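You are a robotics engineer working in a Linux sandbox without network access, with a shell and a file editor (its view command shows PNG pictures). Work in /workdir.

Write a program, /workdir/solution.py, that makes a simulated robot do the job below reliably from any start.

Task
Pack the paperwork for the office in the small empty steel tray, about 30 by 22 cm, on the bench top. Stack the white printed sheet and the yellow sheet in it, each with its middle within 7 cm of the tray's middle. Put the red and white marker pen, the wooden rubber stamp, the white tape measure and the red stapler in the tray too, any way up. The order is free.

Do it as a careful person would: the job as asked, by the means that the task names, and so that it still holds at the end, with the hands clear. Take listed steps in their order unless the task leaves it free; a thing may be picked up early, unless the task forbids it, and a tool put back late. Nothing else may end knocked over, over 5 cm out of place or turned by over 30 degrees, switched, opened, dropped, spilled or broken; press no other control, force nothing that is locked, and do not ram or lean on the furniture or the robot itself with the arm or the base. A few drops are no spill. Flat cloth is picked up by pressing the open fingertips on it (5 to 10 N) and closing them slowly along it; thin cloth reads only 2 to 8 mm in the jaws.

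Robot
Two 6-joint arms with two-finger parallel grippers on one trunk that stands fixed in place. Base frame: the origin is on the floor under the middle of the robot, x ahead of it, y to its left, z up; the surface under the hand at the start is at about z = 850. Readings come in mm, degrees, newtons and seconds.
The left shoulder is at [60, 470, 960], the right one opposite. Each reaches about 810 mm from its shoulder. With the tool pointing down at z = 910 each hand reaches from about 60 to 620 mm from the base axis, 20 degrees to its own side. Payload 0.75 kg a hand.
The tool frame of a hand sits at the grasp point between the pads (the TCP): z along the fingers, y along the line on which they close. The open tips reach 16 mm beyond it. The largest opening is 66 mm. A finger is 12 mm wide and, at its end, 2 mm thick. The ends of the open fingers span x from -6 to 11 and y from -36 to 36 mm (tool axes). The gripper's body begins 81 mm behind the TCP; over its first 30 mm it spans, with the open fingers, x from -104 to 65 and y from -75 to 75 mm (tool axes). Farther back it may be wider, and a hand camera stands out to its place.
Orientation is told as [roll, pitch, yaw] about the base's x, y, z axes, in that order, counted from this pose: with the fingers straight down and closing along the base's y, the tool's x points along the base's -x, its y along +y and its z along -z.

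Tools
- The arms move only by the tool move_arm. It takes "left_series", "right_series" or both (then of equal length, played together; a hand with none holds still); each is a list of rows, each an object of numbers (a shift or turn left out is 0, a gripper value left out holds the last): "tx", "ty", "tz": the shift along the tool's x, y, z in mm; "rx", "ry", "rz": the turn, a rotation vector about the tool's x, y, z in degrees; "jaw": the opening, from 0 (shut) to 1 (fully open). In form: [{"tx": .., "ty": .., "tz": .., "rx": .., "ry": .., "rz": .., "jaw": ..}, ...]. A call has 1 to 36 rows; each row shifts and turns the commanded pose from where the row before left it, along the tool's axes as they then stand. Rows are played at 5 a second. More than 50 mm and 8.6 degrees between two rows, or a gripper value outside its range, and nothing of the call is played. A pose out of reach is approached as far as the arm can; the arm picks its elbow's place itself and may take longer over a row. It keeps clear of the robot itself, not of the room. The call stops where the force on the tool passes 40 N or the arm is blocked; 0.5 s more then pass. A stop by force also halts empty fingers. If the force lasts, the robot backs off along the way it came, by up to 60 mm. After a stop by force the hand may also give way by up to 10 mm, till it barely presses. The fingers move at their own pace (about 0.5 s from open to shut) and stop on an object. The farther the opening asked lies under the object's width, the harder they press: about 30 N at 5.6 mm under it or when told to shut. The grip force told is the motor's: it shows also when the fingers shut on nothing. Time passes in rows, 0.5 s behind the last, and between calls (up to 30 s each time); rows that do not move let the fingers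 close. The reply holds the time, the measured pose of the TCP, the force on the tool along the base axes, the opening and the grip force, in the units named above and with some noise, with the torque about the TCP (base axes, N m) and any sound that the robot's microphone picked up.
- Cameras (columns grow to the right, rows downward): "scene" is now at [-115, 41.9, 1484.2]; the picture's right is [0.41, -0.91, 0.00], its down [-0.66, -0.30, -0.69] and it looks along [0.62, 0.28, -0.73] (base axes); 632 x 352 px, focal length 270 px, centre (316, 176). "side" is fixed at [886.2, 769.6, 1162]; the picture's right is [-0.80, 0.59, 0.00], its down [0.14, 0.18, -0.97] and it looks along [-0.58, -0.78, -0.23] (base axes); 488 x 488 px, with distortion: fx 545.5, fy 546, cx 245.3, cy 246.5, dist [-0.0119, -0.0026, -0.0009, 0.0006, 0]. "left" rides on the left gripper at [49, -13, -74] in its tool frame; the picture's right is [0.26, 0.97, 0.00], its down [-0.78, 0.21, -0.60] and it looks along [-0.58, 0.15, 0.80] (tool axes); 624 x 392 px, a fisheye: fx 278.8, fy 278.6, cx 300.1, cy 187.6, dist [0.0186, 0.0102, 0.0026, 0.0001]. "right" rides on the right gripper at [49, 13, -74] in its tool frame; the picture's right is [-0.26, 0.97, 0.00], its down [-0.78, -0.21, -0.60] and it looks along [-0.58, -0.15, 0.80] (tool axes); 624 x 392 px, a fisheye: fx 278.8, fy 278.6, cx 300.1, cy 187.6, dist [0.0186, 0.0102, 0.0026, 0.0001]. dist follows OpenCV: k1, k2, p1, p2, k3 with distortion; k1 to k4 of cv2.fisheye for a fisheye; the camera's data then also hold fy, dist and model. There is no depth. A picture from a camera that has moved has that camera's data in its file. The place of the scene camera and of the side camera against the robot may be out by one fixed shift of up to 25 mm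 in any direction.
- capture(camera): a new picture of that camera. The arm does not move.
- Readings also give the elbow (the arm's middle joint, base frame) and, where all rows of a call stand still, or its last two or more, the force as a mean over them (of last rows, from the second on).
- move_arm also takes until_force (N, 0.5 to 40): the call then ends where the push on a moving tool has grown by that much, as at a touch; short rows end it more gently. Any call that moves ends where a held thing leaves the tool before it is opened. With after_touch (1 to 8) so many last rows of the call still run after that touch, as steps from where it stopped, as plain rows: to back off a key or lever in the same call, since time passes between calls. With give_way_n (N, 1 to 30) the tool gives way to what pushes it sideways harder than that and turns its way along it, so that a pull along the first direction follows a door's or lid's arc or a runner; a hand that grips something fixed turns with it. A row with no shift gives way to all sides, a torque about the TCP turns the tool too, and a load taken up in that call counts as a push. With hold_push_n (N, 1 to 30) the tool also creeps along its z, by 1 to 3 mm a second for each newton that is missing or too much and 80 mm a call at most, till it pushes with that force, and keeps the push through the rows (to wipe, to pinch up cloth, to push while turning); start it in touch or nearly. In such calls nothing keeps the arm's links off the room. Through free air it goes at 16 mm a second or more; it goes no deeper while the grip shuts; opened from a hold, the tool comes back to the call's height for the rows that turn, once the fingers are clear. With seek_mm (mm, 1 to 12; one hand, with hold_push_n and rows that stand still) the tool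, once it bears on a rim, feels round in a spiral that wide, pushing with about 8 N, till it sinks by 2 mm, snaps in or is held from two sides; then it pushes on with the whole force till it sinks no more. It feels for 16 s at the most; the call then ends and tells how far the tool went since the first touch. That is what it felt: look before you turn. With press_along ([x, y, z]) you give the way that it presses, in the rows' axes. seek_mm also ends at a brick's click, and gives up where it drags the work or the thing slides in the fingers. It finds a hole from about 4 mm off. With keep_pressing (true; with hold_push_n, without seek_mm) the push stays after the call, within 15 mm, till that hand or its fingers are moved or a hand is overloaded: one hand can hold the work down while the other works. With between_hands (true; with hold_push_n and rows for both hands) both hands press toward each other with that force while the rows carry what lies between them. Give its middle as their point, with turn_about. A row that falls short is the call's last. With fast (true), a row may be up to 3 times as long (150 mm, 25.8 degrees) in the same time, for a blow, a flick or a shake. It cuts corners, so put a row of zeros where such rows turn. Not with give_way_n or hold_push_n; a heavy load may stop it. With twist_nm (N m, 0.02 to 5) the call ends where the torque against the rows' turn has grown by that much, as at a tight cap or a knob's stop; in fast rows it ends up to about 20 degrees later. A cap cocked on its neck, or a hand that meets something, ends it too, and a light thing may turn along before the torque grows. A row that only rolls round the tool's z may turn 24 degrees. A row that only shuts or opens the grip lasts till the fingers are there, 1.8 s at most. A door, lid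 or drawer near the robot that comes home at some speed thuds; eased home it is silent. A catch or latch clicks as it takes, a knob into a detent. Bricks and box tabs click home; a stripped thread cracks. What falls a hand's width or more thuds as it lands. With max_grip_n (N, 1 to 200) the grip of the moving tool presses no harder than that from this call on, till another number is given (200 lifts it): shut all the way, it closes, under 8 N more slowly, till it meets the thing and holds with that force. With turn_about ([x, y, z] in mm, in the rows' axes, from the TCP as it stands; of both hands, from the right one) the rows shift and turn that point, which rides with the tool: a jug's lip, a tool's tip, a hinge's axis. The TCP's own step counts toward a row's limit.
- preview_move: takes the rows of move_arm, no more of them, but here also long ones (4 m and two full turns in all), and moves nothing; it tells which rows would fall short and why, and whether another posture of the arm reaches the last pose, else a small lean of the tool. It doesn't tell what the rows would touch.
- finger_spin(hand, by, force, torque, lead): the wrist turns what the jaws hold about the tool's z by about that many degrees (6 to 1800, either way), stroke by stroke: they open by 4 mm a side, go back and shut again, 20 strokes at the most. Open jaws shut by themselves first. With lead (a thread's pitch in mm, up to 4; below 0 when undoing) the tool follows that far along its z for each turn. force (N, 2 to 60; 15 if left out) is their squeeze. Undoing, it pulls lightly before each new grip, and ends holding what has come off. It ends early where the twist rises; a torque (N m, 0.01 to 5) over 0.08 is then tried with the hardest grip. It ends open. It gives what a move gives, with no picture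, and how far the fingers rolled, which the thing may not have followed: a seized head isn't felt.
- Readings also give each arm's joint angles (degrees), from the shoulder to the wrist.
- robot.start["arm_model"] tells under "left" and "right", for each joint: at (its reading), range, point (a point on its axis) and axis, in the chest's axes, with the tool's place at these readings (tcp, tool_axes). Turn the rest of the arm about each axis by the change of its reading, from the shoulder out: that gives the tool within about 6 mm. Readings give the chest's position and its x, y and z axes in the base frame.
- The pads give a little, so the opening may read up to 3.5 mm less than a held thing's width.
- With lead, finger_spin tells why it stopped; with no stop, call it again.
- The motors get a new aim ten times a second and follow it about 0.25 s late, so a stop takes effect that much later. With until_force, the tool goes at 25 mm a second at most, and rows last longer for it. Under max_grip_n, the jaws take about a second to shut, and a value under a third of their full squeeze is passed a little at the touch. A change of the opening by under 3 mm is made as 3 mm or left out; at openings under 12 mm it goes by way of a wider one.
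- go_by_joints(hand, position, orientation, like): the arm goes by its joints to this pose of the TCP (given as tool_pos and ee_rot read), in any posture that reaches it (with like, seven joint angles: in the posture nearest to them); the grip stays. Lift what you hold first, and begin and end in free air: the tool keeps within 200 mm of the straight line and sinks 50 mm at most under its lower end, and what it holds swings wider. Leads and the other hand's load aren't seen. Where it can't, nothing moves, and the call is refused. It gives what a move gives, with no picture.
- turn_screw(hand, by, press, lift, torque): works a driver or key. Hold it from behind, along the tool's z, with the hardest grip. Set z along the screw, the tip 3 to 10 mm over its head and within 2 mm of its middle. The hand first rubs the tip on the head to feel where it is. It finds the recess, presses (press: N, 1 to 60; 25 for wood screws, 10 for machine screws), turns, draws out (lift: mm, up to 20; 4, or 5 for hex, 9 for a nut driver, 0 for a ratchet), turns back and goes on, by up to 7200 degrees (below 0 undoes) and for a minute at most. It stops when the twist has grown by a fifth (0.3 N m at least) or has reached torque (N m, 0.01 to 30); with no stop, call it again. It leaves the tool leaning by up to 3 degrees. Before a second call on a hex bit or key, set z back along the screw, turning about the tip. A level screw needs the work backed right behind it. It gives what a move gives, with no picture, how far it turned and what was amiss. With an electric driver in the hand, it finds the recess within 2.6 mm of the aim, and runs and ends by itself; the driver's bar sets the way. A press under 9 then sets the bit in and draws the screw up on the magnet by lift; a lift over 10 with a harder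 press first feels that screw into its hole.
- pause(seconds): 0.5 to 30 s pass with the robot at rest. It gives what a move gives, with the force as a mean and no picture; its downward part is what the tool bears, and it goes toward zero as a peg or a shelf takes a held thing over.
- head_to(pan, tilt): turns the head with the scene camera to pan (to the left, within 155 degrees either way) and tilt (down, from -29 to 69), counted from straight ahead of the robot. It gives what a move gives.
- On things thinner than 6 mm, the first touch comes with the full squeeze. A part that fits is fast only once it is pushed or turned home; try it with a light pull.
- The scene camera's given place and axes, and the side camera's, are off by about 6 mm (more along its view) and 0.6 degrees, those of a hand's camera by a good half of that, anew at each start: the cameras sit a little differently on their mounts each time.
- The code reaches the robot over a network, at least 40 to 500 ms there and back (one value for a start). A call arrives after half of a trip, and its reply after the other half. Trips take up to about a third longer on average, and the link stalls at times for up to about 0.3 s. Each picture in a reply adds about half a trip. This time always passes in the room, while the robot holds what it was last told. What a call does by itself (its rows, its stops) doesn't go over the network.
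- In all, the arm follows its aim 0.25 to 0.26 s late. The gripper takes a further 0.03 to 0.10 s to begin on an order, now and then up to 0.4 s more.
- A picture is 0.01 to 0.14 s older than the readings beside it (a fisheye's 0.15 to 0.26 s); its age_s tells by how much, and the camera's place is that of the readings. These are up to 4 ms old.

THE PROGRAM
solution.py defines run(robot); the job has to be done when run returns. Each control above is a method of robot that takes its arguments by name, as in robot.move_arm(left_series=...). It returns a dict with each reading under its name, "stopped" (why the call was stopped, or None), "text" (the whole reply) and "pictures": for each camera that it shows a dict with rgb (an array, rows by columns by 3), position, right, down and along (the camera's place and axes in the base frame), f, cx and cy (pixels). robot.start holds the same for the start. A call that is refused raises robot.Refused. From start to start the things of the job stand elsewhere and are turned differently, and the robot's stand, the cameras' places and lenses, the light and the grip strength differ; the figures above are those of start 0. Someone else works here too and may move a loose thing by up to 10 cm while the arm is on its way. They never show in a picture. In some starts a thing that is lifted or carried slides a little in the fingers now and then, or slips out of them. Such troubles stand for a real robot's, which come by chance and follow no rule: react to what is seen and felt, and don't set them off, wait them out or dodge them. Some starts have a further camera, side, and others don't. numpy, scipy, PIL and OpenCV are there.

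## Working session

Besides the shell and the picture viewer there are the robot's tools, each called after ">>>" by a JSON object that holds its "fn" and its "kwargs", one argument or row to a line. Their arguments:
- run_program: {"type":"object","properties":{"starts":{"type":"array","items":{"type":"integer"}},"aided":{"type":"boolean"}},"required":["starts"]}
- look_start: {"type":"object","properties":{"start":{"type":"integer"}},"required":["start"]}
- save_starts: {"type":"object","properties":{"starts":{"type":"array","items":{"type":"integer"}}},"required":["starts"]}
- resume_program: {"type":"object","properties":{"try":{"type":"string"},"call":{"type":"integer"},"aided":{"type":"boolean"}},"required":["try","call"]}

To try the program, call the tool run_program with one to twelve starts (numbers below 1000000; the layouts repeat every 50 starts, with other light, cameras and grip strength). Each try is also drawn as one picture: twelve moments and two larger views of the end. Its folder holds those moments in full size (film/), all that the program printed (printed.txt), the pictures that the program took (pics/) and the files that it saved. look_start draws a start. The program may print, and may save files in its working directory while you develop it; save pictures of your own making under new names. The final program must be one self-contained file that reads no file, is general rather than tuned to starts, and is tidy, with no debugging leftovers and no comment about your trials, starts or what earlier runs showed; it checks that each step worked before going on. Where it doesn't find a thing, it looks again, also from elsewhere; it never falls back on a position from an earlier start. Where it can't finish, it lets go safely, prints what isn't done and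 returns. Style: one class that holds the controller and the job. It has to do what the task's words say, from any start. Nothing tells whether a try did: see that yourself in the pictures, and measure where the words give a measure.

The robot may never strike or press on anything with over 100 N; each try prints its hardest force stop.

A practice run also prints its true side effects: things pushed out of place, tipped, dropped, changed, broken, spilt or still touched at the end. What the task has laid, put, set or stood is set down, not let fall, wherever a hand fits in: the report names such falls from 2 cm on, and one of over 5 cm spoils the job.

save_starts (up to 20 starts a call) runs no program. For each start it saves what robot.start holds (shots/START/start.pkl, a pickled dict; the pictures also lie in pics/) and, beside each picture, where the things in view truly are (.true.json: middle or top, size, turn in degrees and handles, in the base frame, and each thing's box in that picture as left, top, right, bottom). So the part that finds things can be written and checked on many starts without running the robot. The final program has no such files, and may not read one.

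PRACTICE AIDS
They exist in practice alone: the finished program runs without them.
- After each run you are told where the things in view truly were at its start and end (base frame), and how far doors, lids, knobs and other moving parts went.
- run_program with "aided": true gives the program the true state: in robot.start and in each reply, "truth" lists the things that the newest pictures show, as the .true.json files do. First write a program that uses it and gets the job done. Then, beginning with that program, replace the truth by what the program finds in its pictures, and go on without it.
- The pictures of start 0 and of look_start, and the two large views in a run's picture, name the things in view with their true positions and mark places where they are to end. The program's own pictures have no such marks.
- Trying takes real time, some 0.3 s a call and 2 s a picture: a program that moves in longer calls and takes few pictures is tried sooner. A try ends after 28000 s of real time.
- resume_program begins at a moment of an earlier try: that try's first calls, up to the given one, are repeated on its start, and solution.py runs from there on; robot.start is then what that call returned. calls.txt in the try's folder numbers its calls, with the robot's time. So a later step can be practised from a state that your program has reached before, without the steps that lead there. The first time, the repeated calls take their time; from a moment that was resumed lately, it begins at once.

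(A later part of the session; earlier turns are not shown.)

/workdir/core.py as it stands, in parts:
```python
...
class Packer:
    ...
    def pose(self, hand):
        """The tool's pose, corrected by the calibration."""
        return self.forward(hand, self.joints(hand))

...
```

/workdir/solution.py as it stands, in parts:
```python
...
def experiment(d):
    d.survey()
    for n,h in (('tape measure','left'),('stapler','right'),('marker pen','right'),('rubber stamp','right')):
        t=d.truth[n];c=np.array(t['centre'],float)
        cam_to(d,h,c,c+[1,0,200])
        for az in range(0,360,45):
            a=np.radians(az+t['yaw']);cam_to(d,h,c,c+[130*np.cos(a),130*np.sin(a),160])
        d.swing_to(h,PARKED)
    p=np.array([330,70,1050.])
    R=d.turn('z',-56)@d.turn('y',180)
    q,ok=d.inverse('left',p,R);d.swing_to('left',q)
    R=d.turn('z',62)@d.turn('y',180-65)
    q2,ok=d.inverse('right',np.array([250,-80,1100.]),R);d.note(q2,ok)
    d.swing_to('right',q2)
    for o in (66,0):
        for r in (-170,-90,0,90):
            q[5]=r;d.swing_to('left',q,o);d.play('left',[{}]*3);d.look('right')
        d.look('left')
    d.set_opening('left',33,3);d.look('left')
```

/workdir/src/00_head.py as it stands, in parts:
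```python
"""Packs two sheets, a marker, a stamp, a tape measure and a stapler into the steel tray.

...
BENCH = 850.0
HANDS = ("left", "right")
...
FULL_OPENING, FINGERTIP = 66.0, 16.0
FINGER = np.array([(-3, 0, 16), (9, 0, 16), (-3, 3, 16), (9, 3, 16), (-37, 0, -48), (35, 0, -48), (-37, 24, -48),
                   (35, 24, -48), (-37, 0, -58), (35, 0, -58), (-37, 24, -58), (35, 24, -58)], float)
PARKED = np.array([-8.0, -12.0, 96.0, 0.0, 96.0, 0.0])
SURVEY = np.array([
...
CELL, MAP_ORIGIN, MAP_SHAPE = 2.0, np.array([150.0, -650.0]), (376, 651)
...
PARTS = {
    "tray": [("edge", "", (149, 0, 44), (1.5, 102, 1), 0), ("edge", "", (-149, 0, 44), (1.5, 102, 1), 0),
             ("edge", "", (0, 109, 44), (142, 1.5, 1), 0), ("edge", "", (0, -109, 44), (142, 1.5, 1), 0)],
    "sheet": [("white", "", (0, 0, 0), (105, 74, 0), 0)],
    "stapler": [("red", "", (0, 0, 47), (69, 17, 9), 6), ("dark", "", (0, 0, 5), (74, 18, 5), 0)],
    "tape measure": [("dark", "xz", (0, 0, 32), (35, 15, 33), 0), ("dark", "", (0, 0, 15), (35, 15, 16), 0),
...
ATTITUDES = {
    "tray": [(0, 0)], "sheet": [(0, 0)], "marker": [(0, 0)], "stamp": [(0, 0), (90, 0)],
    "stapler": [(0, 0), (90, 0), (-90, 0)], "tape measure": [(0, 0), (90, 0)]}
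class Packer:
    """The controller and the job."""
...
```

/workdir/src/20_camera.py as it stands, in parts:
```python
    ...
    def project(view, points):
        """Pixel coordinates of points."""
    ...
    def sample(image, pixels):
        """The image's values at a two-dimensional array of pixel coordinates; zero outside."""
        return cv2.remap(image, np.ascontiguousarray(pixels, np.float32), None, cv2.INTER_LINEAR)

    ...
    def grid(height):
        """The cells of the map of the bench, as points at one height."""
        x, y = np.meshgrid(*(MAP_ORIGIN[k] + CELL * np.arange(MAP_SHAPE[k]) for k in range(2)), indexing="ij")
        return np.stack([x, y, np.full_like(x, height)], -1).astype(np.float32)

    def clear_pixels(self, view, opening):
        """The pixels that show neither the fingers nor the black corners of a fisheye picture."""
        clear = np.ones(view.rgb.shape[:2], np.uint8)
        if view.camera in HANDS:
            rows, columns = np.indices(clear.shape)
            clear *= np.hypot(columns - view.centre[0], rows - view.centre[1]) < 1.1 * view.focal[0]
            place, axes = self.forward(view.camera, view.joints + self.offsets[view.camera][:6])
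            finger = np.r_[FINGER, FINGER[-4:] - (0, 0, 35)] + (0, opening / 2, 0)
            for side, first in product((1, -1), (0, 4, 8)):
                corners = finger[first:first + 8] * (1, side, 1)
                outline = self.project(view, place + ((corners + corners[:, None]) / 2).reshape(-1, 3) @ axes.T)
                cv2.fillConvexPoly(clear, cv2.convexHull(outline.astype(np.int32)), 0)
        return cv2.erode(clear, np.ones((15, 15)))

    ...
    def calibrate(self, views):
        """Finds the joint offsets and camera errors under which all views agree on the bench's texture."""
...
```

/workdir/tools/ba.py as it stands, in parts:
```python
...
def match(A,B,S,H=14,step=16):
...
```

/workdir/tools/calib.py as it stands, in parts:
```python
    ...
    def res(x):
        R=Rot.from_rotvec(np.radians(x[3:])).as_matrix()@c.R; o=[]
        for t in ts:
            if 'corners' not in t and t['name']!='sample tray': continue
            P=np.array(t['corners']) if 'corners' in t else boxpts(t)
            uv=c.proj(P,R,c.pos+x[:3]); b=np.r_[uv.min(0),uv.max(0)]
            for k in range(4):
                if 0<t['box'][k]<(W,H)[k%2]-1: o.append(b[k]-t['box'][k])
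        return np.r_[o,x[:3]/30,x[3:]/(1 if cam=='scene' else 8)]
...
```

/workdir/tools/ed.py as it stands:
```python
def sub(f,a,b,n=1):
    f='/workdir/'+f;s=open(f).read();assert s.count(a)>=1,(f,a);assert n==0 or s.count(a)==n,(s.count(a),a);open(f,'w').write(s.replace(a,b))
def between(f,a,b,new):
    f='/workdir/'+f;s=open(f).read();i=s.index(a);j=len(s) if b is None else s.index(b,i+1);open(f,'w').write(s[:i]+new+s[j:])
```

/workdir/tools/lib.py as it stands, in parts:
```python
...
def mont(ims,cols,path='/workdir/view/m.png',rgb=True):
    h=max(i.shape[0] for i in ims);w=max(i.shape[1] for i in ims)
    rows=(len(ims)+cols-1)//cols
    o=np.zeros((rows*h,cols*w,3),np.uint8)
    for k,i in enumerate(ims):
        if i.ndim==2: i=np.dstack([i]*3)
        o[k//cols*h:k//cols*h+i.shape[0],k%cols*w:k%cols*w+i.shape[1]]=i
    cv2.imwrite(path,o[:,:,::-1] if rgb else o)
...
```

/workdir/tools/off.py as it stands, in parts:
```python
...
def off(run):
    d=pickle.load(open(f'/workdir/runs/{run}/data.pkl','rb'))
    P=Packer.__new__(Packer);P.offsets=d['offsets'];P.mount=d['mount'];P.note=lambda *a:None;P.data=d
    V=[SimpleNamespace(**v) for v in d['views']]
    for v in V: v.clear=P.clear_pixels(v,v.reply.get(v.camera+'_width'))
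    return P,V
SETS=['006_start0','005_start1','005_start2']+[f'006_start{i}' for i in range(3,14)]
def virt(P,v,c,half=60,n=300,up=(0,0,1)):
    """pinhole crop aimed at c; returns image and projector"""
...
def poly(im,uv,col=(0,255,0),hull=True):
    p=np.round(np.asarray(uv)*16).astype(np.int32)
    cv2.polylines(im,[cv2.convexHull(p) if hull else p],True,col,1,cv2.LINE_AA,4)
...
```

View /workdir/view/m.png

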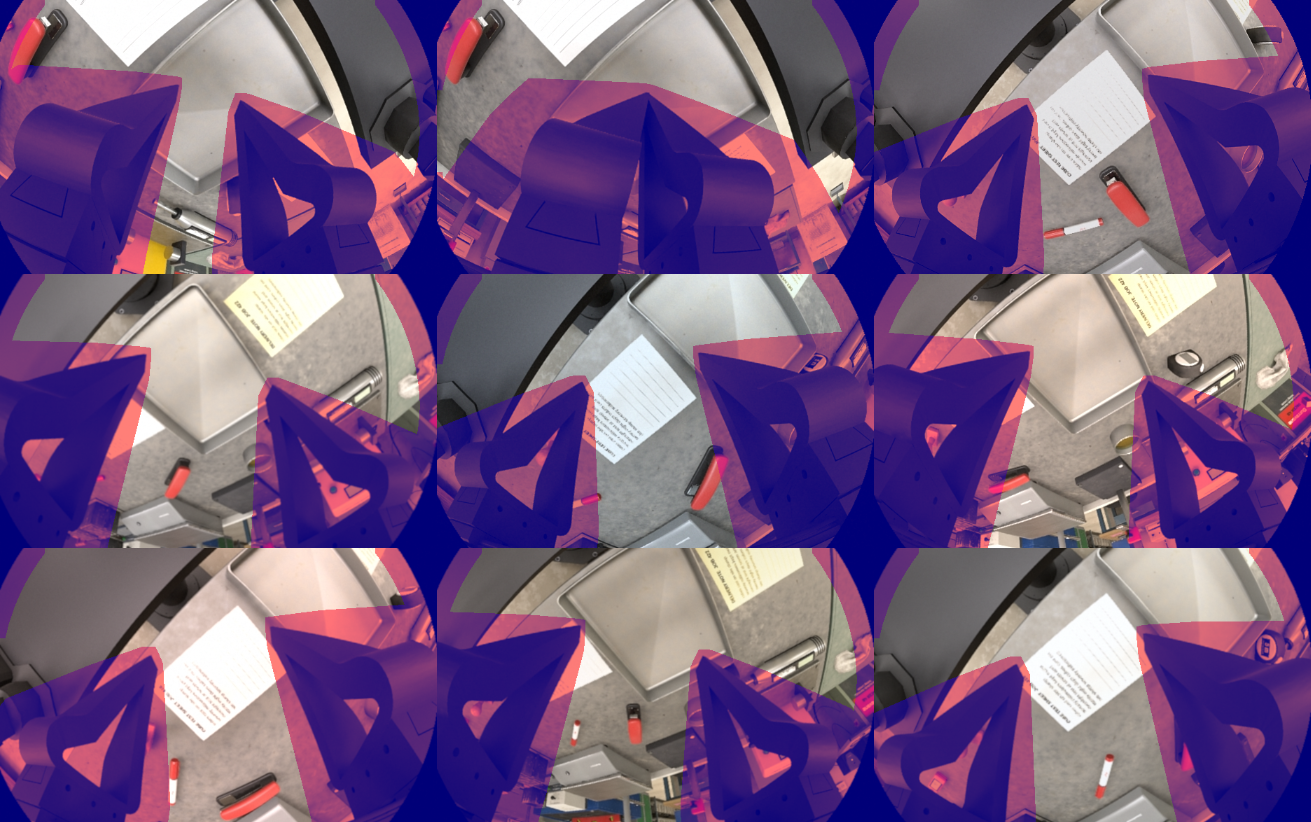

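```bash
cd /workdir && python3 - <<'E'
import sys; sys.path.insert(0,'tools')
from ed import *
between('src/00_head.py','FINGER = ','PARKED = ','''FINGER = np.array([(x, y, z) for xs, thickness, z in (((-3, 8), 3, 16), ((-36, 29), 24, -48), ((-36, 29), 24, -58))
                   for x in xs for y in (0, thickness)], float)
''')
sub('src/20_camera.py','np.ones((15, 15))','np.ones((13, 13))')
E
cat > src/30_find.py <<'E'
    # ------------------------------------------------------------------ finding things

    def colours(self, view):
        """For each colour of the models, how strongly each pixel shows it, judged against the grey of the bench."""
        if not hasattr(view, "colours"):
            logs = np.log(view.rgb.astype(np.float32) + 8)
            pixels = self.project(view, self.grid(BENCH)[50:280:4, ::4])
            samples = self.sample(logs, pixels)[self.sample(view.clear, pixels) > 0]
            red, green, blue = cv2.split(logs - np.median(samples if len(samples) else logs[view.clear > 0], 0))
            light, redness, yellowness = (red + green + blue) / 3, red - green, green - blue
            slope = ndimage.gaussian_gradient_magnitude(light, 0.8)
            strengths = {
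                "red": (redness - abs(yellowness) - 0.15) / 0.3,
                "wood": np.min([redness - 0.03, yellowness - 0.08, 0.42 - redness, 0.62 - yellowness], 0) / 0.08,
                "dark": (-light - 0.1) / 0.35 - np.maximum(np.hypot(redness, yellowness) - 0.12, 0) / 0.1,
                "white": (light + 0.1) / 0.6,
                "edge": cv2.GaussianBlur(slope / (slope + 0.05), (0, 0), 1)}
            view.colours = {colour: np.uint8(255 * np.clip(value, 0, 1)) for colour, value in strengths.items()}
        return view.colours

    def shape(self, kind, spacing=None):
        """A thing's parts as colours and surface points: so far apart, or else just enough for their outlines."""
        parts = []
        for colour, rounded, middle, half, pitch in PARTS[kind]:
            rounded = np.array([axis in rounded for axis in "xyz"])
            counts = 2 + 3 * rounded if spacing is None else 2 + np.int32(np.multiply(half, 2 / spacing))
            points = np.array(list(product(*(np.linspace(-1, 1, count) for count in counts))))
            points = points[abs(points).max(1) == 1]
            if rounded.any():
                ring = points[:, rounded]
                points[:, rounded] *= (abs(ring).max(1) / (np.linalg.norm(ring, axis=1) + 1e-9))[:, None]
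            parts.append((colour, middle + (points * half) @ self.turn("y", pitch).T))
        return parts

    def outline(self, kind, spacing=None):
        return np.concatenate([points for _, points in self.shape(kind, spacing)])

    def lay(self, kind, attitude, spot=(0, 0), yaw=0.0):
        """A thing resting on the bench with its middle over a spot."""
        axes = self.turn("y", attitude[1]) @ self.turn("x", attitude[0])
        points = self.outline(kind) @ axes.T
        foot = np.r_[(points.min(0) + points.max(0))[:2] / 2, points[:, 2].min()]
        parts = [(colour, points @ axes.T - foot) for colour, points in self.shape(kind)]
        return SimpleNamespace(
            kind=kind, attitude=attitude, spot=np.array(spot, float), yaw=yaw, parts=parts, score=0.0,
            place=np.r_[spot, BENCH] - self.turn("z", yaw) @ foot, axes=self.turn("z", yaw) @ axes,
            level=parts[0][1][:, 2].mean(), radius=np.linalg.norm((points - foot)[:, :2], axis=1).max())

    def patterns(self, thing, yaws, eye, cell):
        """How a thing looks from an eye at each yaw, drawn on the plane through its first part: masks by colour."""
        outlines, depths = [], []
        for _, points in thing.parts:
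            rays = points @ self.turn("z", -yaws) - eye
            outlines.append((eye + rays * (thing.level - eye[2]) / np.minimum(rays[..., 2:], -30))[..., :2] / cell)
            depths.append(np.linalg.norm(rays.mean(1), axis=1))
        half = int(max(abs(outline).max() for outline in outlines) + 8 / cell)
        colours = [colour for colour, _ in thing.parts]
        drawings = np.zeros((len(yaws), 2 * half + 1, 2 * half + 1), np.uint8)
        for n, drawing in enumerate(drawings):
            for k in np.argsort([-depth[n] for depth in depths]):
                hull = cv2.convexHull(np.int32(16 * (outlines[k][n, :, ::-1] + half)))
                cv2.fillConvexPoly(drawing, hull, 1 + colours.index(colours[k]), shift=4)
        return half, {colour: drawings == 1 + colours.index(colour) for colour in colours}

    @staticmethod
    def contrast(image, mask, clear, cell):
        """For each shift of a mask: how much stronger the image is in it than around it, and how much is in sight."""
        reach = 2 * max(round(6 / cell), 1) + 1
        ring = (cv2.dilate(np.uint8(mask), np.ones((reach, reach))) > mask) & clear
        inside = mask & clear
        if not ring.any() or not inside.any():
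            return 0.0, 0.0
        kernel = np.float32(inside / inside.sum() - ring / ring.sum())
        return cv2.matchTemplate(np.float32(image) / 255, kernel, cv2.TM_CCORR), min(ring.sum(), inside.sum())

    def share_in_sight(self, view, thing):
        pixels = self.project(view, thing.place + self.outline(thing.kind, 20)[None] @ thing.axes.T)
        return self.sample(view.clear, pixels).mean()

    def fit(self, thing, views, yaws, search, cell):
        """The thing shifted and turned so that it matches the views best."""
        yaws, steps = thing.yaw + np.array(yaws, float), round(search / cell)
        scores, weights = np.zeros((len(yaws), 2 * steps + 1, 2 * steps + 1)), np.full(len(yaws), 150 / cell ** 2)
        for view in views:
            half, masks = self.patterns(thing, yaws, view.place - np.r_[thing.spot, BENCH], cell)
            cells = (np.moveaxis(np.indices([2 * (half + steps) + 1] * 2), 0, -1) - half - steps) * cell + thing.spot
            pixels = self.project(view, np.insert(cells, 2, BENCH + thing.level, axis=2))
            clear = self.sample(view.clear, pixels)
            for colour in masks:
                image = self.sample(self.colours(view)[colour], pixels) * clear
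                for n, mask in enumerate(masks[colour]):
                    score, weight = self.contrast(image, mask, clear[steps:-steps, steps:-steps] > 0, cell)
                    scores[n] += weight * score
                    weights[n] += weight
        scores /= weights[:, None, None]
        n, i, j = np.unravel_index(scores.argmax(), scores.shape)
        best = self.lay(thing.kind, thing.attitude, thing.spot + (np.array([i, j]) - steps) * cell, yaws[n] % 360)
        best.score = scores[n, i, j]
        return best

    def refine(self, thing, views):
        turn = np.degrees(1 / thing.radius)
        thing = self.fit(thing, views, turn * np.arange(-9, 10, 3), 8, 2.0)
        return self.fit(thing, views, turn * np.arange(-2, 3), 3, 1.0)

    def best_views(self, thing, views):
        """The few views that show a thing nearest and most fully."""
        rays = np.array([view.place - thing.place for view in views])
        shares = np.array([self.share_in_sight(view, thing) for view in views])
        worth = shares ** 2 * rays[:, 2] ** 2 / np.linalg.norm(rays, axis=1) ** 3
        return [views[n] for n in np.argsort(-worth)[:5] if shares[n] > 0.4]

    def guesses(self, thing, views, allowed, count):
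        """The likeliest places of a thing, judged by its main colour in a mosaic of the views."""
        points, colour = self.grid(BENCH + thing.level)[::2, ::2], thing.parts[0][0]
        mosaic, weights = np.zeros(points.shape[:2]), np.full(points.shape[:2], 1e-9)
        for view in views:
            pixels, rays = self.project(view, points), view.place - points
            weight = self.sample(view.clear, pixels) * (rays[..., 2] / np.linalg.norm(rays, axis=2)) ** 6
            mosaic += weight * self.sample(self.colours(view)[colour], pixels)
            weights += weight
        yaws = np.arange(0, 360, max(np.degrees(15 / thing.radius), 5))
        half, masks = self.patterns(thing, yaws, np.array([0, 0, 1e5]), 2 * CELL)
        mosaic = np.pad(mosaic / weights, half)
        scores = np.array([self.contrast(mosaic, mask, True, 2 * CELL)[0] for mask in masks[colour]])
        best = np.where(allowed(points[..., :2]), scores.max(0), 0)
        for _ in range(count):
            i, j = np.unravel_index(best.argmax(), best.shape)
            if best[i, j] > 0.02:
                yield self.lay(thing.kind, thing.attitude, points[i, j, :2], yaws[scores[:, i, j].argmax()])
            best[np.linalg.norm(points - points[i, j], axis=2) < 45] = 0

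    def find(self, kind, views, allowed):
        """The best match for a thing among the spots that are allowed, or None."""
        matches = []
        for attitude in ATTITUDES[kind]:
            for guess in self.guesses(self.lay(kind, attitude), views, allowed, 6):
                chosen = self.best_views(guess, views)
                yaws = np.arange(0, 360, 15) if guess.radius < 100 else np.arange(-6, 7, 3)
                matches.append(self.fit(guess, chosen[:3], yaws, 24, 3.0))
        matches = sorted(matches, key=lambda match: -match.score)[:2]
        matches = [self.refine(match, self.best_views(match, views)) for match in matches]
        self.matches = matches
        return max(matches, key=lambda match: match.score, default=None)

E
cat > /tmp/a.py <<'E'
import sys; sys.path.insert(0,'tools')
from off import *
cv2.setNumThreads(1)
NM={'tray':'sample tray','sheet':'cube test sheet','stapler':'stapler','tape measure':'tape measure','stamp':'rubber stamp','marker':'marker pen'}
for r in SETS[int(sys.argv[1])::2]:
    P,V=off(r);V=V[:21];T=V[20].truth;o=r[9:].ljust(3);t0=time.time()
    for k,n in NM.items():
        c=np.array(T[n]['centre'][:2]);y=np.array(T['delivery note']['centre'][:2])
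        base=lambda p:(p[...,0]>220)&(p[...,0]<830)&((k!='sheet')|(np.linalg.norm(p-y,axis=-1)>150))
        f=P.find(k,V,base)
        g=P.find(k,V,lambda p:base(p)&(np.linalg.norm(p-c,axis=-1)>(200 if k in('sheet','tray') else 130)))
        o+=f"|{k[:4]} {f.attitude[0] or ''} {f.spot[0]-c[0]:3.0f},{f.spot[1]-c[1]:3.0f} {(f.yaw-T[n].get('yaw',85)+90)%360-90:4.0f} {f.score:.2f}/{g.score if g else 0:.2f} "
    print(o,f'{time.time()-t0:.0f}s',flush=True)
E
export OMP_NUM_THREADS=1; python3 /tmp/a.py 0 > /tmp/o0 2>&1 & python3 /tmp/a.py 1 >/tmp/o1 2>&1; wait; cat /tmp/o0 /tmp/o1
```

```text
0  |tray   -5,334   -1 0.13/0.13 |shee    1, -4   -1 0.66/0.32 |stap   -1, -4    1 0.73/0.10 |tape 90  64,289  167 0.21/0.21 |stam    0, -3   -2 0.82/0.21 |mark    1, -5   -1 0.76/0.16  11s
2  |tray   -1,333   -0 0.14/0.14 |shee    2, -6   -1 0.57/0.34 |stap   -2, -8   -1 0.75/0.15 |tape    6, -8   -1 0.49/0.18 |stam    0, -5   -2 0.77/0.21 |mark   -1, -6   -1 0.68/0.21  11s
4  |tray  -16,338    1 0.14/0.14 |shee   -1, -1    1 0.48/0.33 |stap    0, -2  187 0.67/0.11 |tape  221,209   63 0.17/0.17 |stam    0, -1    5 0.77/0.23 |mark    0,  1   -0 0.66/0.14  12s
6  |tray  -55,296   90 0.15/0.15 |shee   -6, -2   -0 0.59/0.32 |stap  -10, -2   -0 0.73/0.12 |tape   -6, -3   -0 0.48/0.16 |stam   -7, -1    2 0.81/0.25 |mark   -6, -1   -0 0.77/0.19  12s
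8  |tray  -142,-193   86 0.19/0.19 |shee    0,  3    0 0.60/0.18 |stap   -4,  4    0 0.71/0.13 |tape 90  77,120  -42 0.18/0.18 |stam    2,  3   -2 0.81/0.22 |mark   -1,  5   -0 0.72/0.13  11s
10 |tray  -44,292   90 0.12/0.12 |shee    0, -3   -1 0.36/0.24 |stap   -4, -6   -1 0.66/0.14 |tape    2, -7   -2 0.51/0.27 |stam   -3, -2  180 0.75/0.27 |mark   -2, -1   -1 0.69/0.10  11s
12 |tray  145,306   97 0.11/0.11 |shee   -4, -1   -0 0.51/0.27 |stap   -5, -2   -0 0.71/0.12 |tape   99,-710   84 0.21/0.21 |stam   -5, -1   -2 0.81/0.27 |mark   -4, -1    0 0.71/0.18  11s
1  |tray  -14,335   -0 0.13/0.13 |shee   -5, -4   -0 0.62/0.31 |stap   -4, -6    0 0.71/0.13 |tape   -4, -4   -1 0.45/0.19 |stam   -6, -3   -3 0.75/0.26 |mark   -5, -4   -0 0.81/0.15  11s
3  |tray  -15,340    0 0.15/0.15 |shee   -2,  3    0 0.43/0.24 |stap   -1,  4    0 0.70/0.13 |tape   -5,  3    1 0.49/0.24 |stam   -2,  3    4 0.64/0.26 |mark   -1,  4    0 0.67/0.10  11s
5  |tray  -101,-212  174 0.13/0.13 |shee    2,  0   -1 0.64/0.24 |stap   -2, -3   -1 0.68/0.15 |tape  -39,-32  231 0.19/0.15 |stam    0,  1   -4 0.80/0.24 |mark   -1,  0   -0 0.75/0.12  12s
7  |tray  -17,341    0 0.15/0.15 |shee   -5,  5    0 0.46/0.27 |stap   -6,  8    0 0.78/0.16 |tape   -7,  4    0 0.53/0.19 |stam   -5,  6   -2 0.77/0.26 |mark   -6,  5   -0 0.64/0.15  12s
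9  |tray  -42,295   90 0.15/0.15 |shee    2, -4   -1 0.56/0.27 |stap    4, -8   -0 0.72/0.12 |tape 90  61,246  112 0.18/0.18 |stam   -2, -3   -5 0.73/0.22 |mark    1, -5   -1 0.74/0.15  11s
11 |tray   37,346    1 0.13/0.13 |shee    2, -3   -1 0.60/0.20 |stap    0, -6   -0 0.68/0.16 |tape 90 123,271  263 0.20/0.20 |stam    1, -4   -2 0.83/0.21 |mark    1, -7   -1 0.76/0.16  11s
13 |tray   -2,336   -0 0.13/0.13 |shee    3, -1   -1 0.43/0.33 |stap    5, -5   -1 0.71/0.14 |tape    5, -2   -1 0.44/0.22 |stam    2,  0   -5 0.75/0.27 |mark    2, -1    0 0.64/0.14  11s
```

```bash
cd /workdir && cat > /tmp/b.py <<'E'
import sys; sys.path.insert(0,'tools')
from off import *
cv2.setNumThreads(1)
for r in SETS[int(sys.argv[1])::2]:
    P,V=off(r);o=r[9:].ljust(3)
    for v in V[21:]:
        if v.camera in HANDS:
            P.reply=v.reply;p,R=P.pose(v.camera)
            if p[2]<875: o+=f' {v.camera[0]} z{p[2]:.1f} F{v.reply[v.camera+"_contact_force"][2]:.0f}'
    # fingertip pixel check
    print(o,P.offsets['left'][6:9],P.offsets['right'][6:9],V[5].reply['chest position'],flush=True)
E
export OMP_NUM_THREADS=1; python3 /tmp/b.py 0 > /tmp/o0 2>&1 & python3 /tmp/b.py 1 >/tmp/o1 2>&1; wait; cat /tmp/o0 /tmp/o1
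```

```text
0   r z869.0 F1 l z869.2 F21 [-2.2 -0.7 -2.5] [-0.2  2.4  0.2] [-0.2, 0.0, 960.0]
2   r z867.9 F11 l z867.8 F14 [-1.6  0.   0.2] [1.  1.5 1.3] [0.1, -0.1, 960.0]
4   r z868.5 F21 l z867.5 F20 [-0.2 -1.5  4.1] [ 3.6  0.9 -2.6] [0.0, -0.2, 960.1]
6   r z868.6 F19 l z870.8 F25 [-0.4  1.3  5.8] [-2.6  2.2 -1.8] [-0.2, -0.1, 960.0]
8   r z866.4 F21 l z867.5 F20 [ 0.6 -1.9 -1.3] [0.6 3.6 4.2] [-0.1, 0.3, 960.0]
10  r z871.2 F1 l z869.7 F21 [-3.5 -2.9 -0.3] [1.7 1.9 2.2] [0.1, 0.1, 959.9]
12  r z867.0 F9 l z865.8 F22 [-2.3  1.1  2. ] [3.2 1.5 1.7] [-0.1, 0.2, 959.8]
1   r z867.2 F10 l z866.6 F13 [ 0.3  1.1 -1.6] [ 1.3 -0.1 -1. ] [0.1, -0.1, 959.8]
3   r z868.5 F15 l z867.7 F4 [ 1.7  0.8 -0.5] [-2.6  1.3  2.9] [-0.1, 0.1, 959.9]
5   r z865.1 F1 l z866.6 F3 [-2.6 -0.5  4.6] [-0.8 -2.2 -4.1] [0.1, -0.0, 960.2]
7   r z866.6 F2 l z867.1 F5 [-3.1  1.8 -1.1] [-0.9  1.3 -0.5] [0.1, -0.0, 959.9]
9   r z866.2 F2 l z867.4 F4 [2.4 0.1 0.2] [ 2.1 -3.7  3.5] [-0.1, 0.0, 960.0]
11  r z866.6 F4 l z866.8 F16 [2.2 4.7 2.8] [ 1.6 -1.6 -0.4] [-0.1, 0.1, 959.9]
13  r z866.4 F18 l z866.4 F4 [-0.  -3.4 -2.8] [-1.8  3.2  2.4] [0.2, -0.1, 959.8]
```

```bash
cd /workdir && cat > /tmp/b.py <<'E'
import sys; sys.path.insert(0,'tools')
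from off import *
ims=[]
for r in ('006_start0','006_start8','006_start12'):
    P,V=off(r);V=V[:21]
    for col,lev in (('edge',44),('dark',57),('rgb',44)):
        pts=P.grid(850+lev)[:,200:];m=0;w=1e-9
        for v in V:
            px=P.project(v,pts);rays=v.place-pts;wt=P.sample(v.clear,px)*(rays[...,2]/np.linalg.norm(rays,axis=2))**6
            im=P.sample(v.rgb if col=='rgb' else np.dstack([P.colours(v)[col]]*3),px);m=m+wt[...,None]*im;w=w+wt[...,None]
        ims.append(np.uint8(m/w)[::-1,::-1])
mont(ims,3)
E
python3 /tmp/b.py
```

```text
(no output)
```

View /workdir/view/m.png

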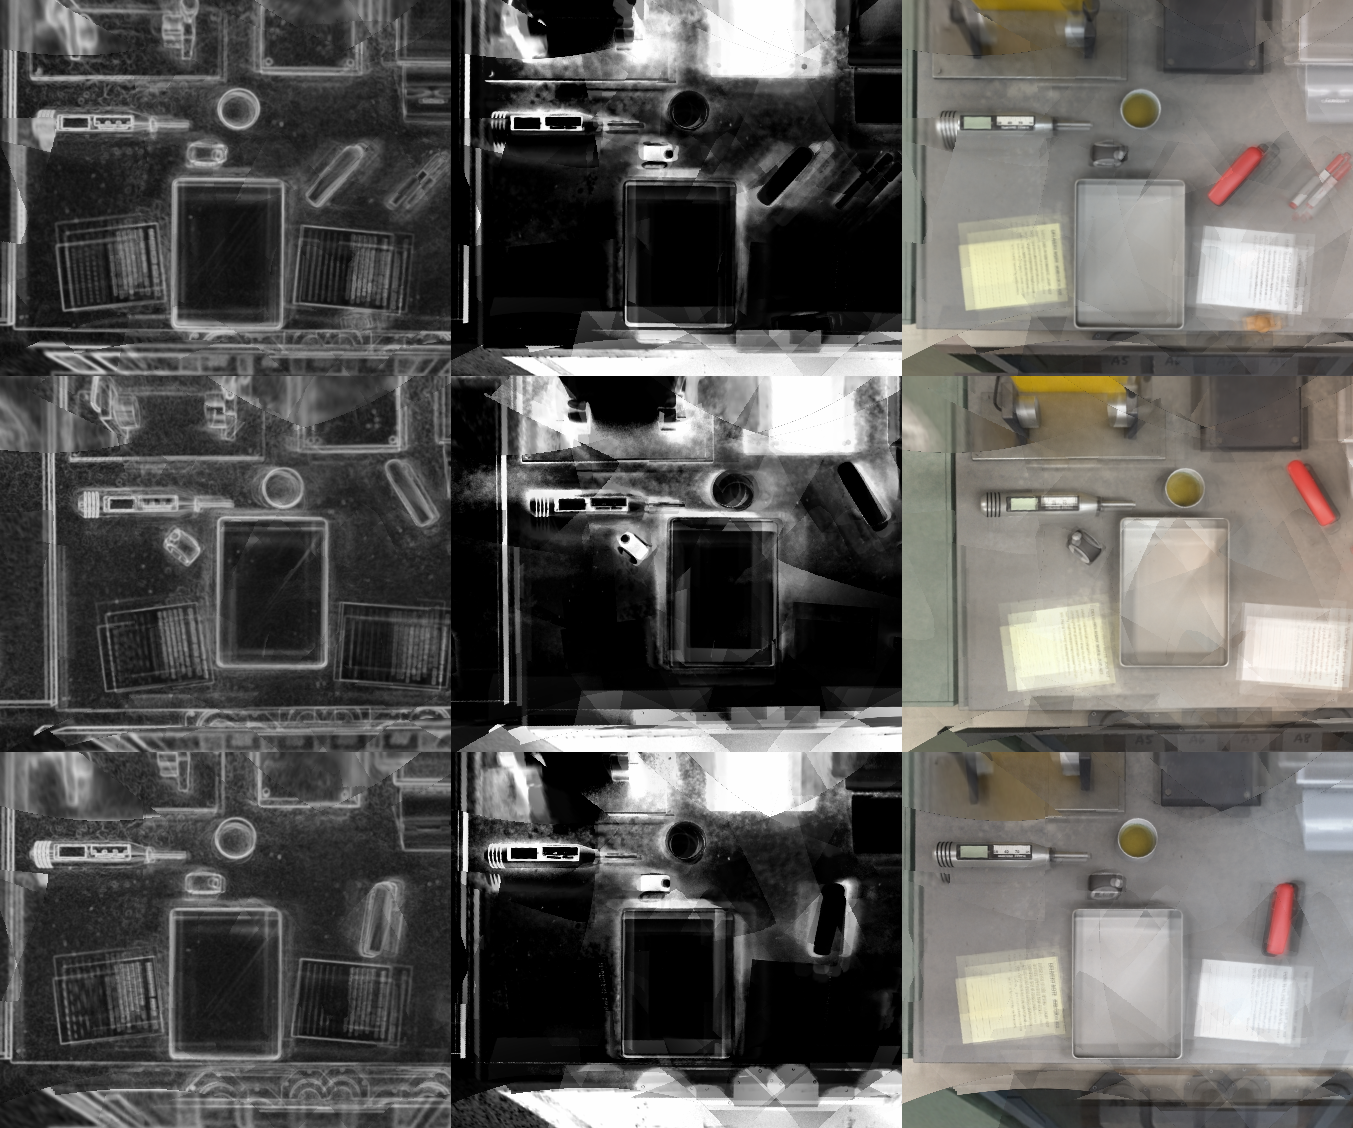

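```bash
cd /workdir && python3 - <<'E'
import sys; sys.path.insert(0,'tools')
from ed import *
f='src/30_find.py'
sub(f,'level=parts[0][1][:, 2].mean(), radius=np.linalg.norm((points - foot)[:, :2], axis=1).max())','level=max(parts[0][1][:, 2].mean(), parts[0][1][:, 2].max() - 8), radius=radius, halo=max(6, radius / 10))')
sub(f,'''        return SimpleNamespace(
            kind''','''        radius = np.linalg.norm((points - foot)[:, :2], axis=1).max()
        return SimpleNamespace(
            kind''')
sub(f,'+ 8 / cell)','+ thing.halo / cell) + 1')
sub(f,'def contrast(image, mask, clear, cell)','def contrast(image, mask, clear, halo)')
sub(f,'max(round(6 / cell), 1)','round(halo)')
sub(f,'''self.contrast(image, mask, clear[steps:-steps, steps:-steps] > 0, cell)''','''self.contrast(image, mask, clear[steps:-steps, steps:-steps] > 0, thing.halo / cell)''')
sub(f,'True, 2 * CELL)[0]','True, thing.halo / 2 / CELL)[0]')
sub(f,'max(np.degrees(15 / thing.radius), 5)','15 if thing.radius < 100 else 3')
sub(f,'allowed, 6)','allowed, 6 if kind not in ("tray", "sheet") else 1)')
sub('src/00_head.py','(1.5, 102, 1)','(2.5, 102, 1)',0)
sub('src/00_head.py','(142, 1.5, 1)','(142, 2.5, 1)',0)
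E
export OMP_NUM_THREADS=1; python3 /tmp/a.py 0 > /tmp/o0 2>&1 & python3 /tmp/a.py 1 >/tmp/o1 2>&1; wait; cat /tmp/o0 /tmp/o1
```

```text
0  |tray   -5,335   -0 0.18/0.18 |shee    1, -4   -1 0.71/0.32 |stap   -1, -4    1 0.76/0.11 |tape    3, -5   -1 0.46/0.27 |stam    0, -3  179 0.82/0.21 |mark    1, -5   -0 0.77/0.12  10s
2  |tray   -1,334   -0 0.17/0.17 |shee    2, -6   -1 0.61/0.35 |stap   -2, -8   -1 0.77/0.15 |tape    6, -8   -1 0.49/0.19 |stam    0, -5   -2 0.77/0.21 |mark   -1, -6   -1 0.68/0.21  10s
4  |tray    1,  0    0 0.24/0.15 |shee   -1, -1    1 0.50/0.33 |stap   -1,  2    2 0.81/0.11 |tape   -3,  2    0 0.38/0.19 |stam    0, -1    5 0.77/0.23 |mark    0,  0   -0 0.66/0.13  10s
6  |tray   -6, -2   -1 0.22/0.19 |shee   -6, -2   -0 0.62/0.32 |stap   -9, -2   -0 0.76/0.13 |tape   -6, -3   -0 0.49/0.19 |stam   -7, -1  182 0.81/0.25 |mark   -7,  0   -1 0.78/0.19  11s
8  |tray    1,  3  180 0.21/0.11 |shee    0,  3    0 0.61/0.16 |stap   -3,  5    1 0.74/0.14 |tape   -4,  2    1 0.42/0.18 |stam    2,  3   -1 0.81/0.20 |mark    0,  4   -0 0.73/0.13  10s
10 |tray    3, -5  179 0.20/0.14 |shee    0, -3   -1 0.38/0.26 |stap   -3, -6   -1 0.69/0.16 |tape    2, -7   -2 0.50/0.18 |stam   -3, -2  180 0.75/0.26 |mark   -2, -1   -1 0.69/0.09  11s
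12 |tray  -12,341   -0 0.14/0.14 |shee   -4, -1   -1 0.55/0.24 |stap   -4, -2    0 0.75/0.12 |tape   -2,  1    0 0.44/0.21 |stam   -5, -1   -3 0.81/0.23 |mark   -4, -1   -1 0.71/0.14  13s
1  |tray  -14,336   -0 0.17/0.17 |shee   -5, -3   -1 0.67/0.33 |stap   -4, -6    0 0.75/0.14 |tape   -4, -4   -2 0.45/0.21 |stam   -6, -3   -4 0.75/0.27 |mark   -5, -4    0 0.81/0.16  10s
3  |tray   -3,  2   -1 0.20/0.18 |shee   -2,  3    0 0.44/0.26 |stap   -1,  4    0 0.73/0.12 |tape   -5,  3    0 0.50/0.19 |stam   -2,  3  184 0.64/0.26 |mark   -1,  4   -0 0.67/0.14  10s
5  |tray    6,  0  179 0.22/0.11 |shee    1,  0   -1 0.65/0.11 |stap   -2, -3   -0 0.71/0.14 |tape  -39,-32  232 0.19/0.17 |stam    0,  1  183 0.80/0.25 |mark   -1,  0   -1 0.76/0.12  10s
7  |tray   -6,  4   -1 0.21/0.11 |shee   -5,  5    0 0.49/0.27 |stap   -8, -2    0 0.72/0.14 |tape   -7,  4    0 0.54/0.19 |stam   -5,  6  182 0.77/0.26 |mark   -7,  6    0 0.64/0.15  10s
9  |tray    5, -4  179 0.23/0.19 |shee    2, -4   -1 0.59/0.30 |stap    4, -8   -1 0.75/0.17 |tape    5, -6   -0 0.44/0.17 |stam   -2, -3    3 0.73/0.21 |mark    1, -5   -1 0.75/0.14  11s
11 |tray    4,  0  179 0.27/0.15 |shee    2, -3   -1 0.63/0.08 |stap   -8,-10   -0 0.65/0.16 |tape    6, -1    1 0.39/0.18 |stam    1, -4   -4 0.83/0.22 |mark    1, -7   -1 0.76/0.15  11s
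13 |tray    5, -3   -1 0.19/0.14 |shee    3, -1   -1 0.45/0.34 |stap    4, -4   -1 0.74/0.15 |tape    5, -2   -1 0.43/0.22 |stam    2,  0   -3 0.75/0.27 |mark    2, -2   -0 0.64/0.11  13s
```

```bash
cd /workdir && python3 - <<'E'
import sys; sys.path.insert(0,'tools')
from ed import *
f='src/30_find.py'
sub(f,'''drawn on the plane through its first part: masks by colour."""''','''as part numbers drawn on the plane at the thing's level."""''')
sub(f,'''        colours = [colour for colour, _ in thing.parts]
        drawings''','''        drawings''')
sub(f,'1 + colours.index(colours[k]), shift=4)','1 + int(k), shift=4)')
sub(f,'''        return half, {colour: drawings == 1 + colours.index(colour) for colour in colours}
''','''        return half, drawings

    @staticmethod
    def coloured(thing, drawings, colour):
        return np.array([False] + [part[0] == colour for part in thing.parts])[drawings]
''')
sub(f,'half, masks = ','half, drawings = ',0)
sub(f,'for colour in masks:','for colour in dict(thing.parts):')
sub(f,'enumerate(masks[colour])','enumerate(self.coloured(thing, drawings, colour))')
between(f,'        scores = np.array([self.contrast(mosaic','        best = np.where','''        pieces = [drawings == k for k in (1, 2, 3, 4)] if colour == "edge" else [self.coloured(thing, drawings, colour)]
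        scores = np.array([np.min([self.contrast(mosaic, mask, True, thing.halo / cell)[0] for mask in masks], 0)
                           for masks in zip(*pieces)])
''')
sub(f,'points, colour = self.grid(BENCH + thing.level)[::2, ::2], thing.parts[0][0]','points, cell, colour = self.grid(BENCH + thing.level)[::2, ::2], 2 * CELL, thing.parts[0][0]')
sub(f,'1e5]), 2 * CELL)','1e5]), cell)')
sub(f,'yaws = np.arange(0, 360, 15 if thing.radius < 100 else 3)','yaws = np.arange(0, 360, 15) if thing.radius < 100 else np.arange(0, 180, 3)')
sub(f,'''        thing = self.fit(thing, views, turn * np.arange(-9, 10, 3), 8, 2.0)
''','''        flips = [0, 180] if thing.radius < 100 else [0]
        thing = self.fit(thing, views, np.add.outer(flips, turn * np.arange(-9, 10, 3)).ravel(), 16, 2.0)
''')
E
cat >> tools/off.py <<'E'
NM={'tray':'sample tray','sheet':'cube test sheet','stapler':'stapler','tape measure':'tape measure','stamp':'rubber stamp','marker':'marker pen'}
def show(P,v,t,n=260):
    im,pr=virt(P,v,np.r_[t.spot,850+t.level/2],t.radius*1.25+15,n)
    for c,p in P.shape(t.kind): poly(im,pr(t.place+p@t.axes.T))
    cv2.putText(im,f'{v.index} {t.score:.2f}',(3,14),0,0.5,(0,255,255),1)
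    return im
E
cat > /tmp/b.py <<'E'
import sys; sys.path.insert(0,'tools')
from off import *
ims=[]
for r,k in (('006_start5','tape measure'),('007_start3','tape measure'),('007_start3','stapler'),('007_start3','stamp')):
    P,V=off(r);V=V[:21] if r[2]=='6' else V[:50];T=V[20].truth[NM[k]]
    t=P.lay(k,(0,0),T['centre'][:2],T['yaw']);vs=P.best_views(t,V);t=P.refine(t,vs);print(t.spot-T['centre'][:2],t.yaw-T['yaw'],t.score)
    ims+=([show(P,v,t) for v in vs]+[np.zeros((9,9,3),np.uint8)]*5)[:5]
mont(ims,5)
E
python3 /tmp/b.py
```

```text
[ 3. -5.] -3.0093217703120025 0.26354857079708566
[-4.  4.] 0.0 0.5310320159562967
[1. 3.] 358.495339114844 0.74551464151242
[-1.  1.] 358.35760602460044 0.7972569783181378
```

View /workdir/view/m.png

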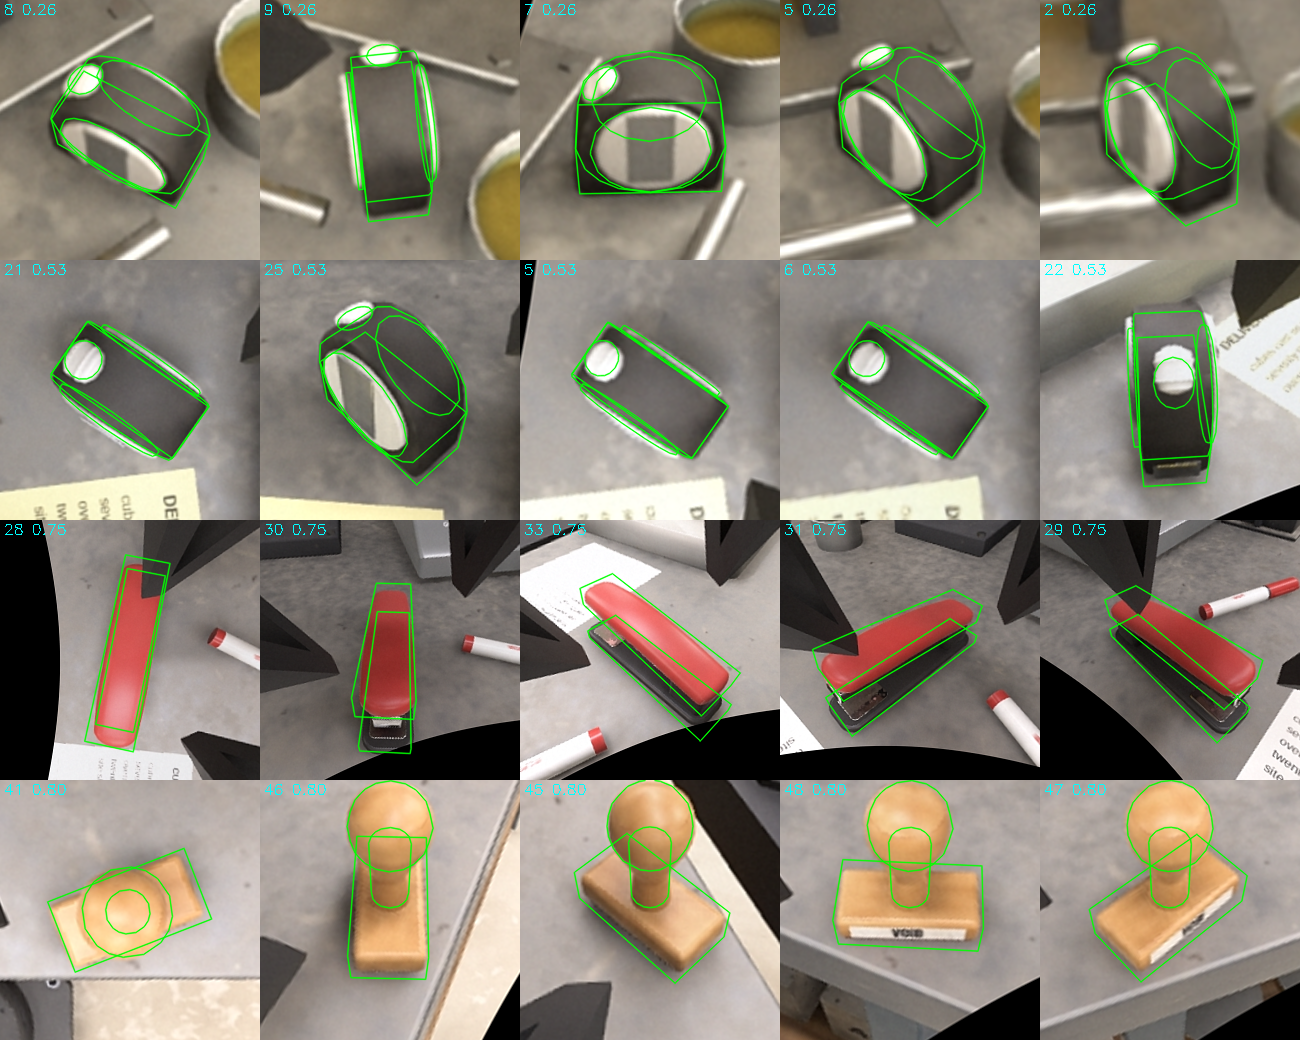

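```bash
cd /workdir && cat > /tmp/opt.py <<'E'
import sys; sys.path.insert(0,'tools')
from off import *
cv2.setNumThreads(1)
P,V=off('007_start3');V=V[:50];P.calibrate(V)
for k,vs in (('stapler',V[28:34]),('stamp',V[41:50]),('marker',V[34:41])):
    T=V[20].truth[NM[k]];t=P.refine(P.lay(k,(0,0),T['centre'][:2],T['yaw']),vs)
    parts=core.PARTS[k]=[[c,r,list(m),list(h),p] for c,r,m,h,p in PARTS[k]]
    def sc(): return P.fit(P.lay(k,(0,0),t.spot,t.yaw),vs,[0],1,1.0).score
    b=sc()
    for it in range(5):
        for p in parts:
            for a,i in ((p[2],0),(p[2],2),(p[3],0),(p[3],1),(p[3],2),(p,4)):
                for s in (1,-1):
                    a[i]+=s;n=sc()
                    if n>b+3e-4: b=n;break
                    a[i]-=s
    print(k,t.score,b,parts,flush=True)
E
cat > /tmp/c.py <<'E'
import sys; sys.path.insert(0,'tools')
from off import *
cv2.setNumThreads(1)
base=list(PARTS['tape measure'])
def ncc(image,mask,clear,halo):
    reach = 2 * round(halo) + 1
    ring = (cv2.dilate(np.uint8(mask), np.ones((reach, reach))) > mask) & clear
    inside = mask & clear
    if not ring.any() or not inside.any(): return 0.0, 0.0
    k = np.float32(inside / inside.sum() - ring / ring.sum());im=np.float32(image)/255
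    d,m,s=(cv2.matchTemplate(a,b,cv2.TM_CCORR) for a,b in((im,k),(im,abs(k)/2),(im*im,abs(k)/2)))
    return d/2/np.sqrt(s-m*m+EPS**2),min(ring.sum(),inside.sum())
D=[off(r) for r in SETS]
D=[(P,V[:21]) for P,V in D]
for P,V in D:
    for v in V:
        logs = np.log(v.rgb.astype(np.float32) + 8);pixels = P.project(v, P.grid(BENCH)[50:280:4, ::4])
        v.light=np.float16((logs-np.median(P.sample(logs, pixels)[P.sample(v.clear, pixels) > 0],0)).mean(2))
u=lambda a:np.uint8(255*np.clip(a,0,1))
for name,fd,n,lab,EPS in [('lin',lambda l:-l/.8,0,0,0),('lin+lab',lambda l:-l/.8,0,1,0),('lin ncc lab',lambda l:-l/.8,1,1,.1),('tanh ncc lab',lambda l:.5+.5*np.tanh((-l-.35)/.35),1,1,.1),('tanh ncc lab .05',lambda l:.5+.5*np.tanh((-l-.35)/.35),1,1,.05)]:
    core.PARTS['tape measure']=base+[("dark","",(0,-19,31),(19,.5,13),0),("dark","",(0,19,30),(11,.5,23),0)][:lab]
    o=[]
    for P,V in D:
        for v in V: l=np.float32(v.light);v.colours=dict(dark=u(fd(l)),white=u((l+.1)/.6))
        P.contrast=ncc if n else Packer.contrast
        c=np.array(V[20].truth['tape measure']['centre'][:2]);b=lambda p:(p[...,0]>220)&(p[...,0]<830)
        f=P.find('tape measure',V,b);g=P.find('tape measure',V,lambda p:b(p)&(np.linalg.norm(p-c,axis=-1)>110))
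        o.append((f.score*(1 if np.linalg.norm(f.spot-c)<13 else -1),g.score))
    print(name,(np.array(o).T*100).round().astype(int),sep='\n',flush=True)
E
export OMP_NUM_THREADS=1; python3 /tmp/opt.py > /tmp/o0 2>&1 & python3 /tmp/c.py >/tmp/o1 2>&1; wait; cat /tmp/o0 /tmp/o1
```

```text
stapler 0.739192709580152 0.8065583907152031 [['red', '', [1, 0, 46], [68, 15, 8], 7], ['dark', '', [1, 0, 6], [74, 19, 4], 0]]
stamp 0.7983118214927283 0.8477997426271935 [['wood', '', [0, 0, 10], [30, 14, 9], 1], ['wood', 'xy', [0, 0, 36], [8, 8, 16], 0], ['wood', 'xyz', [0, 0, 61], [16.5, 15.5, 17], 0]]
marker 0.6995993024238419 0.7426486545759285 [['red', 'yz', [43, 0, 8], [22.5, 9, 9], 2], ['red', 'yz', [-64, 0, 8], [3.5, 7, 8], 0], ['white', 'yz', [-21, 0, 9], [38.5, 6.5, 6.5], 0]]
lin
[[ 39  37  43  40 -19 -20  42  44  39  39  42  36  42  39]
 [ 24  27  27  21  19  20  20  21  21  18  17  19  30  22]]
lin+lab
[[-24  42  43  44 -17 -19  44  47  41  40  44  40  45  40]
 [ 24  27  14  21  17  19  19  21  18  18  14  18  30  23]]
lin ncc lab
[[-33  59  62  63 -32 -27  62  65  63  60 -20  61  65  57]
 [ 33  33  30  35  32  30  35  34  33  30  20  27  23  33]]
tanh ncc lab
[[-31  60  62  63 -29 -29  62  66  63  60 -24  61  64  57]
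 [ 31  31  29  33  29  29  24  23  32  29  24  27  29  32]]
tanh ncc lab .05
[[-35  62  64  65 -31 -27  64  68  65  63 -20  63  67  59]
 [ 35  33  30  35  31  27  36  35  34  33  20  29  30  33]]
```

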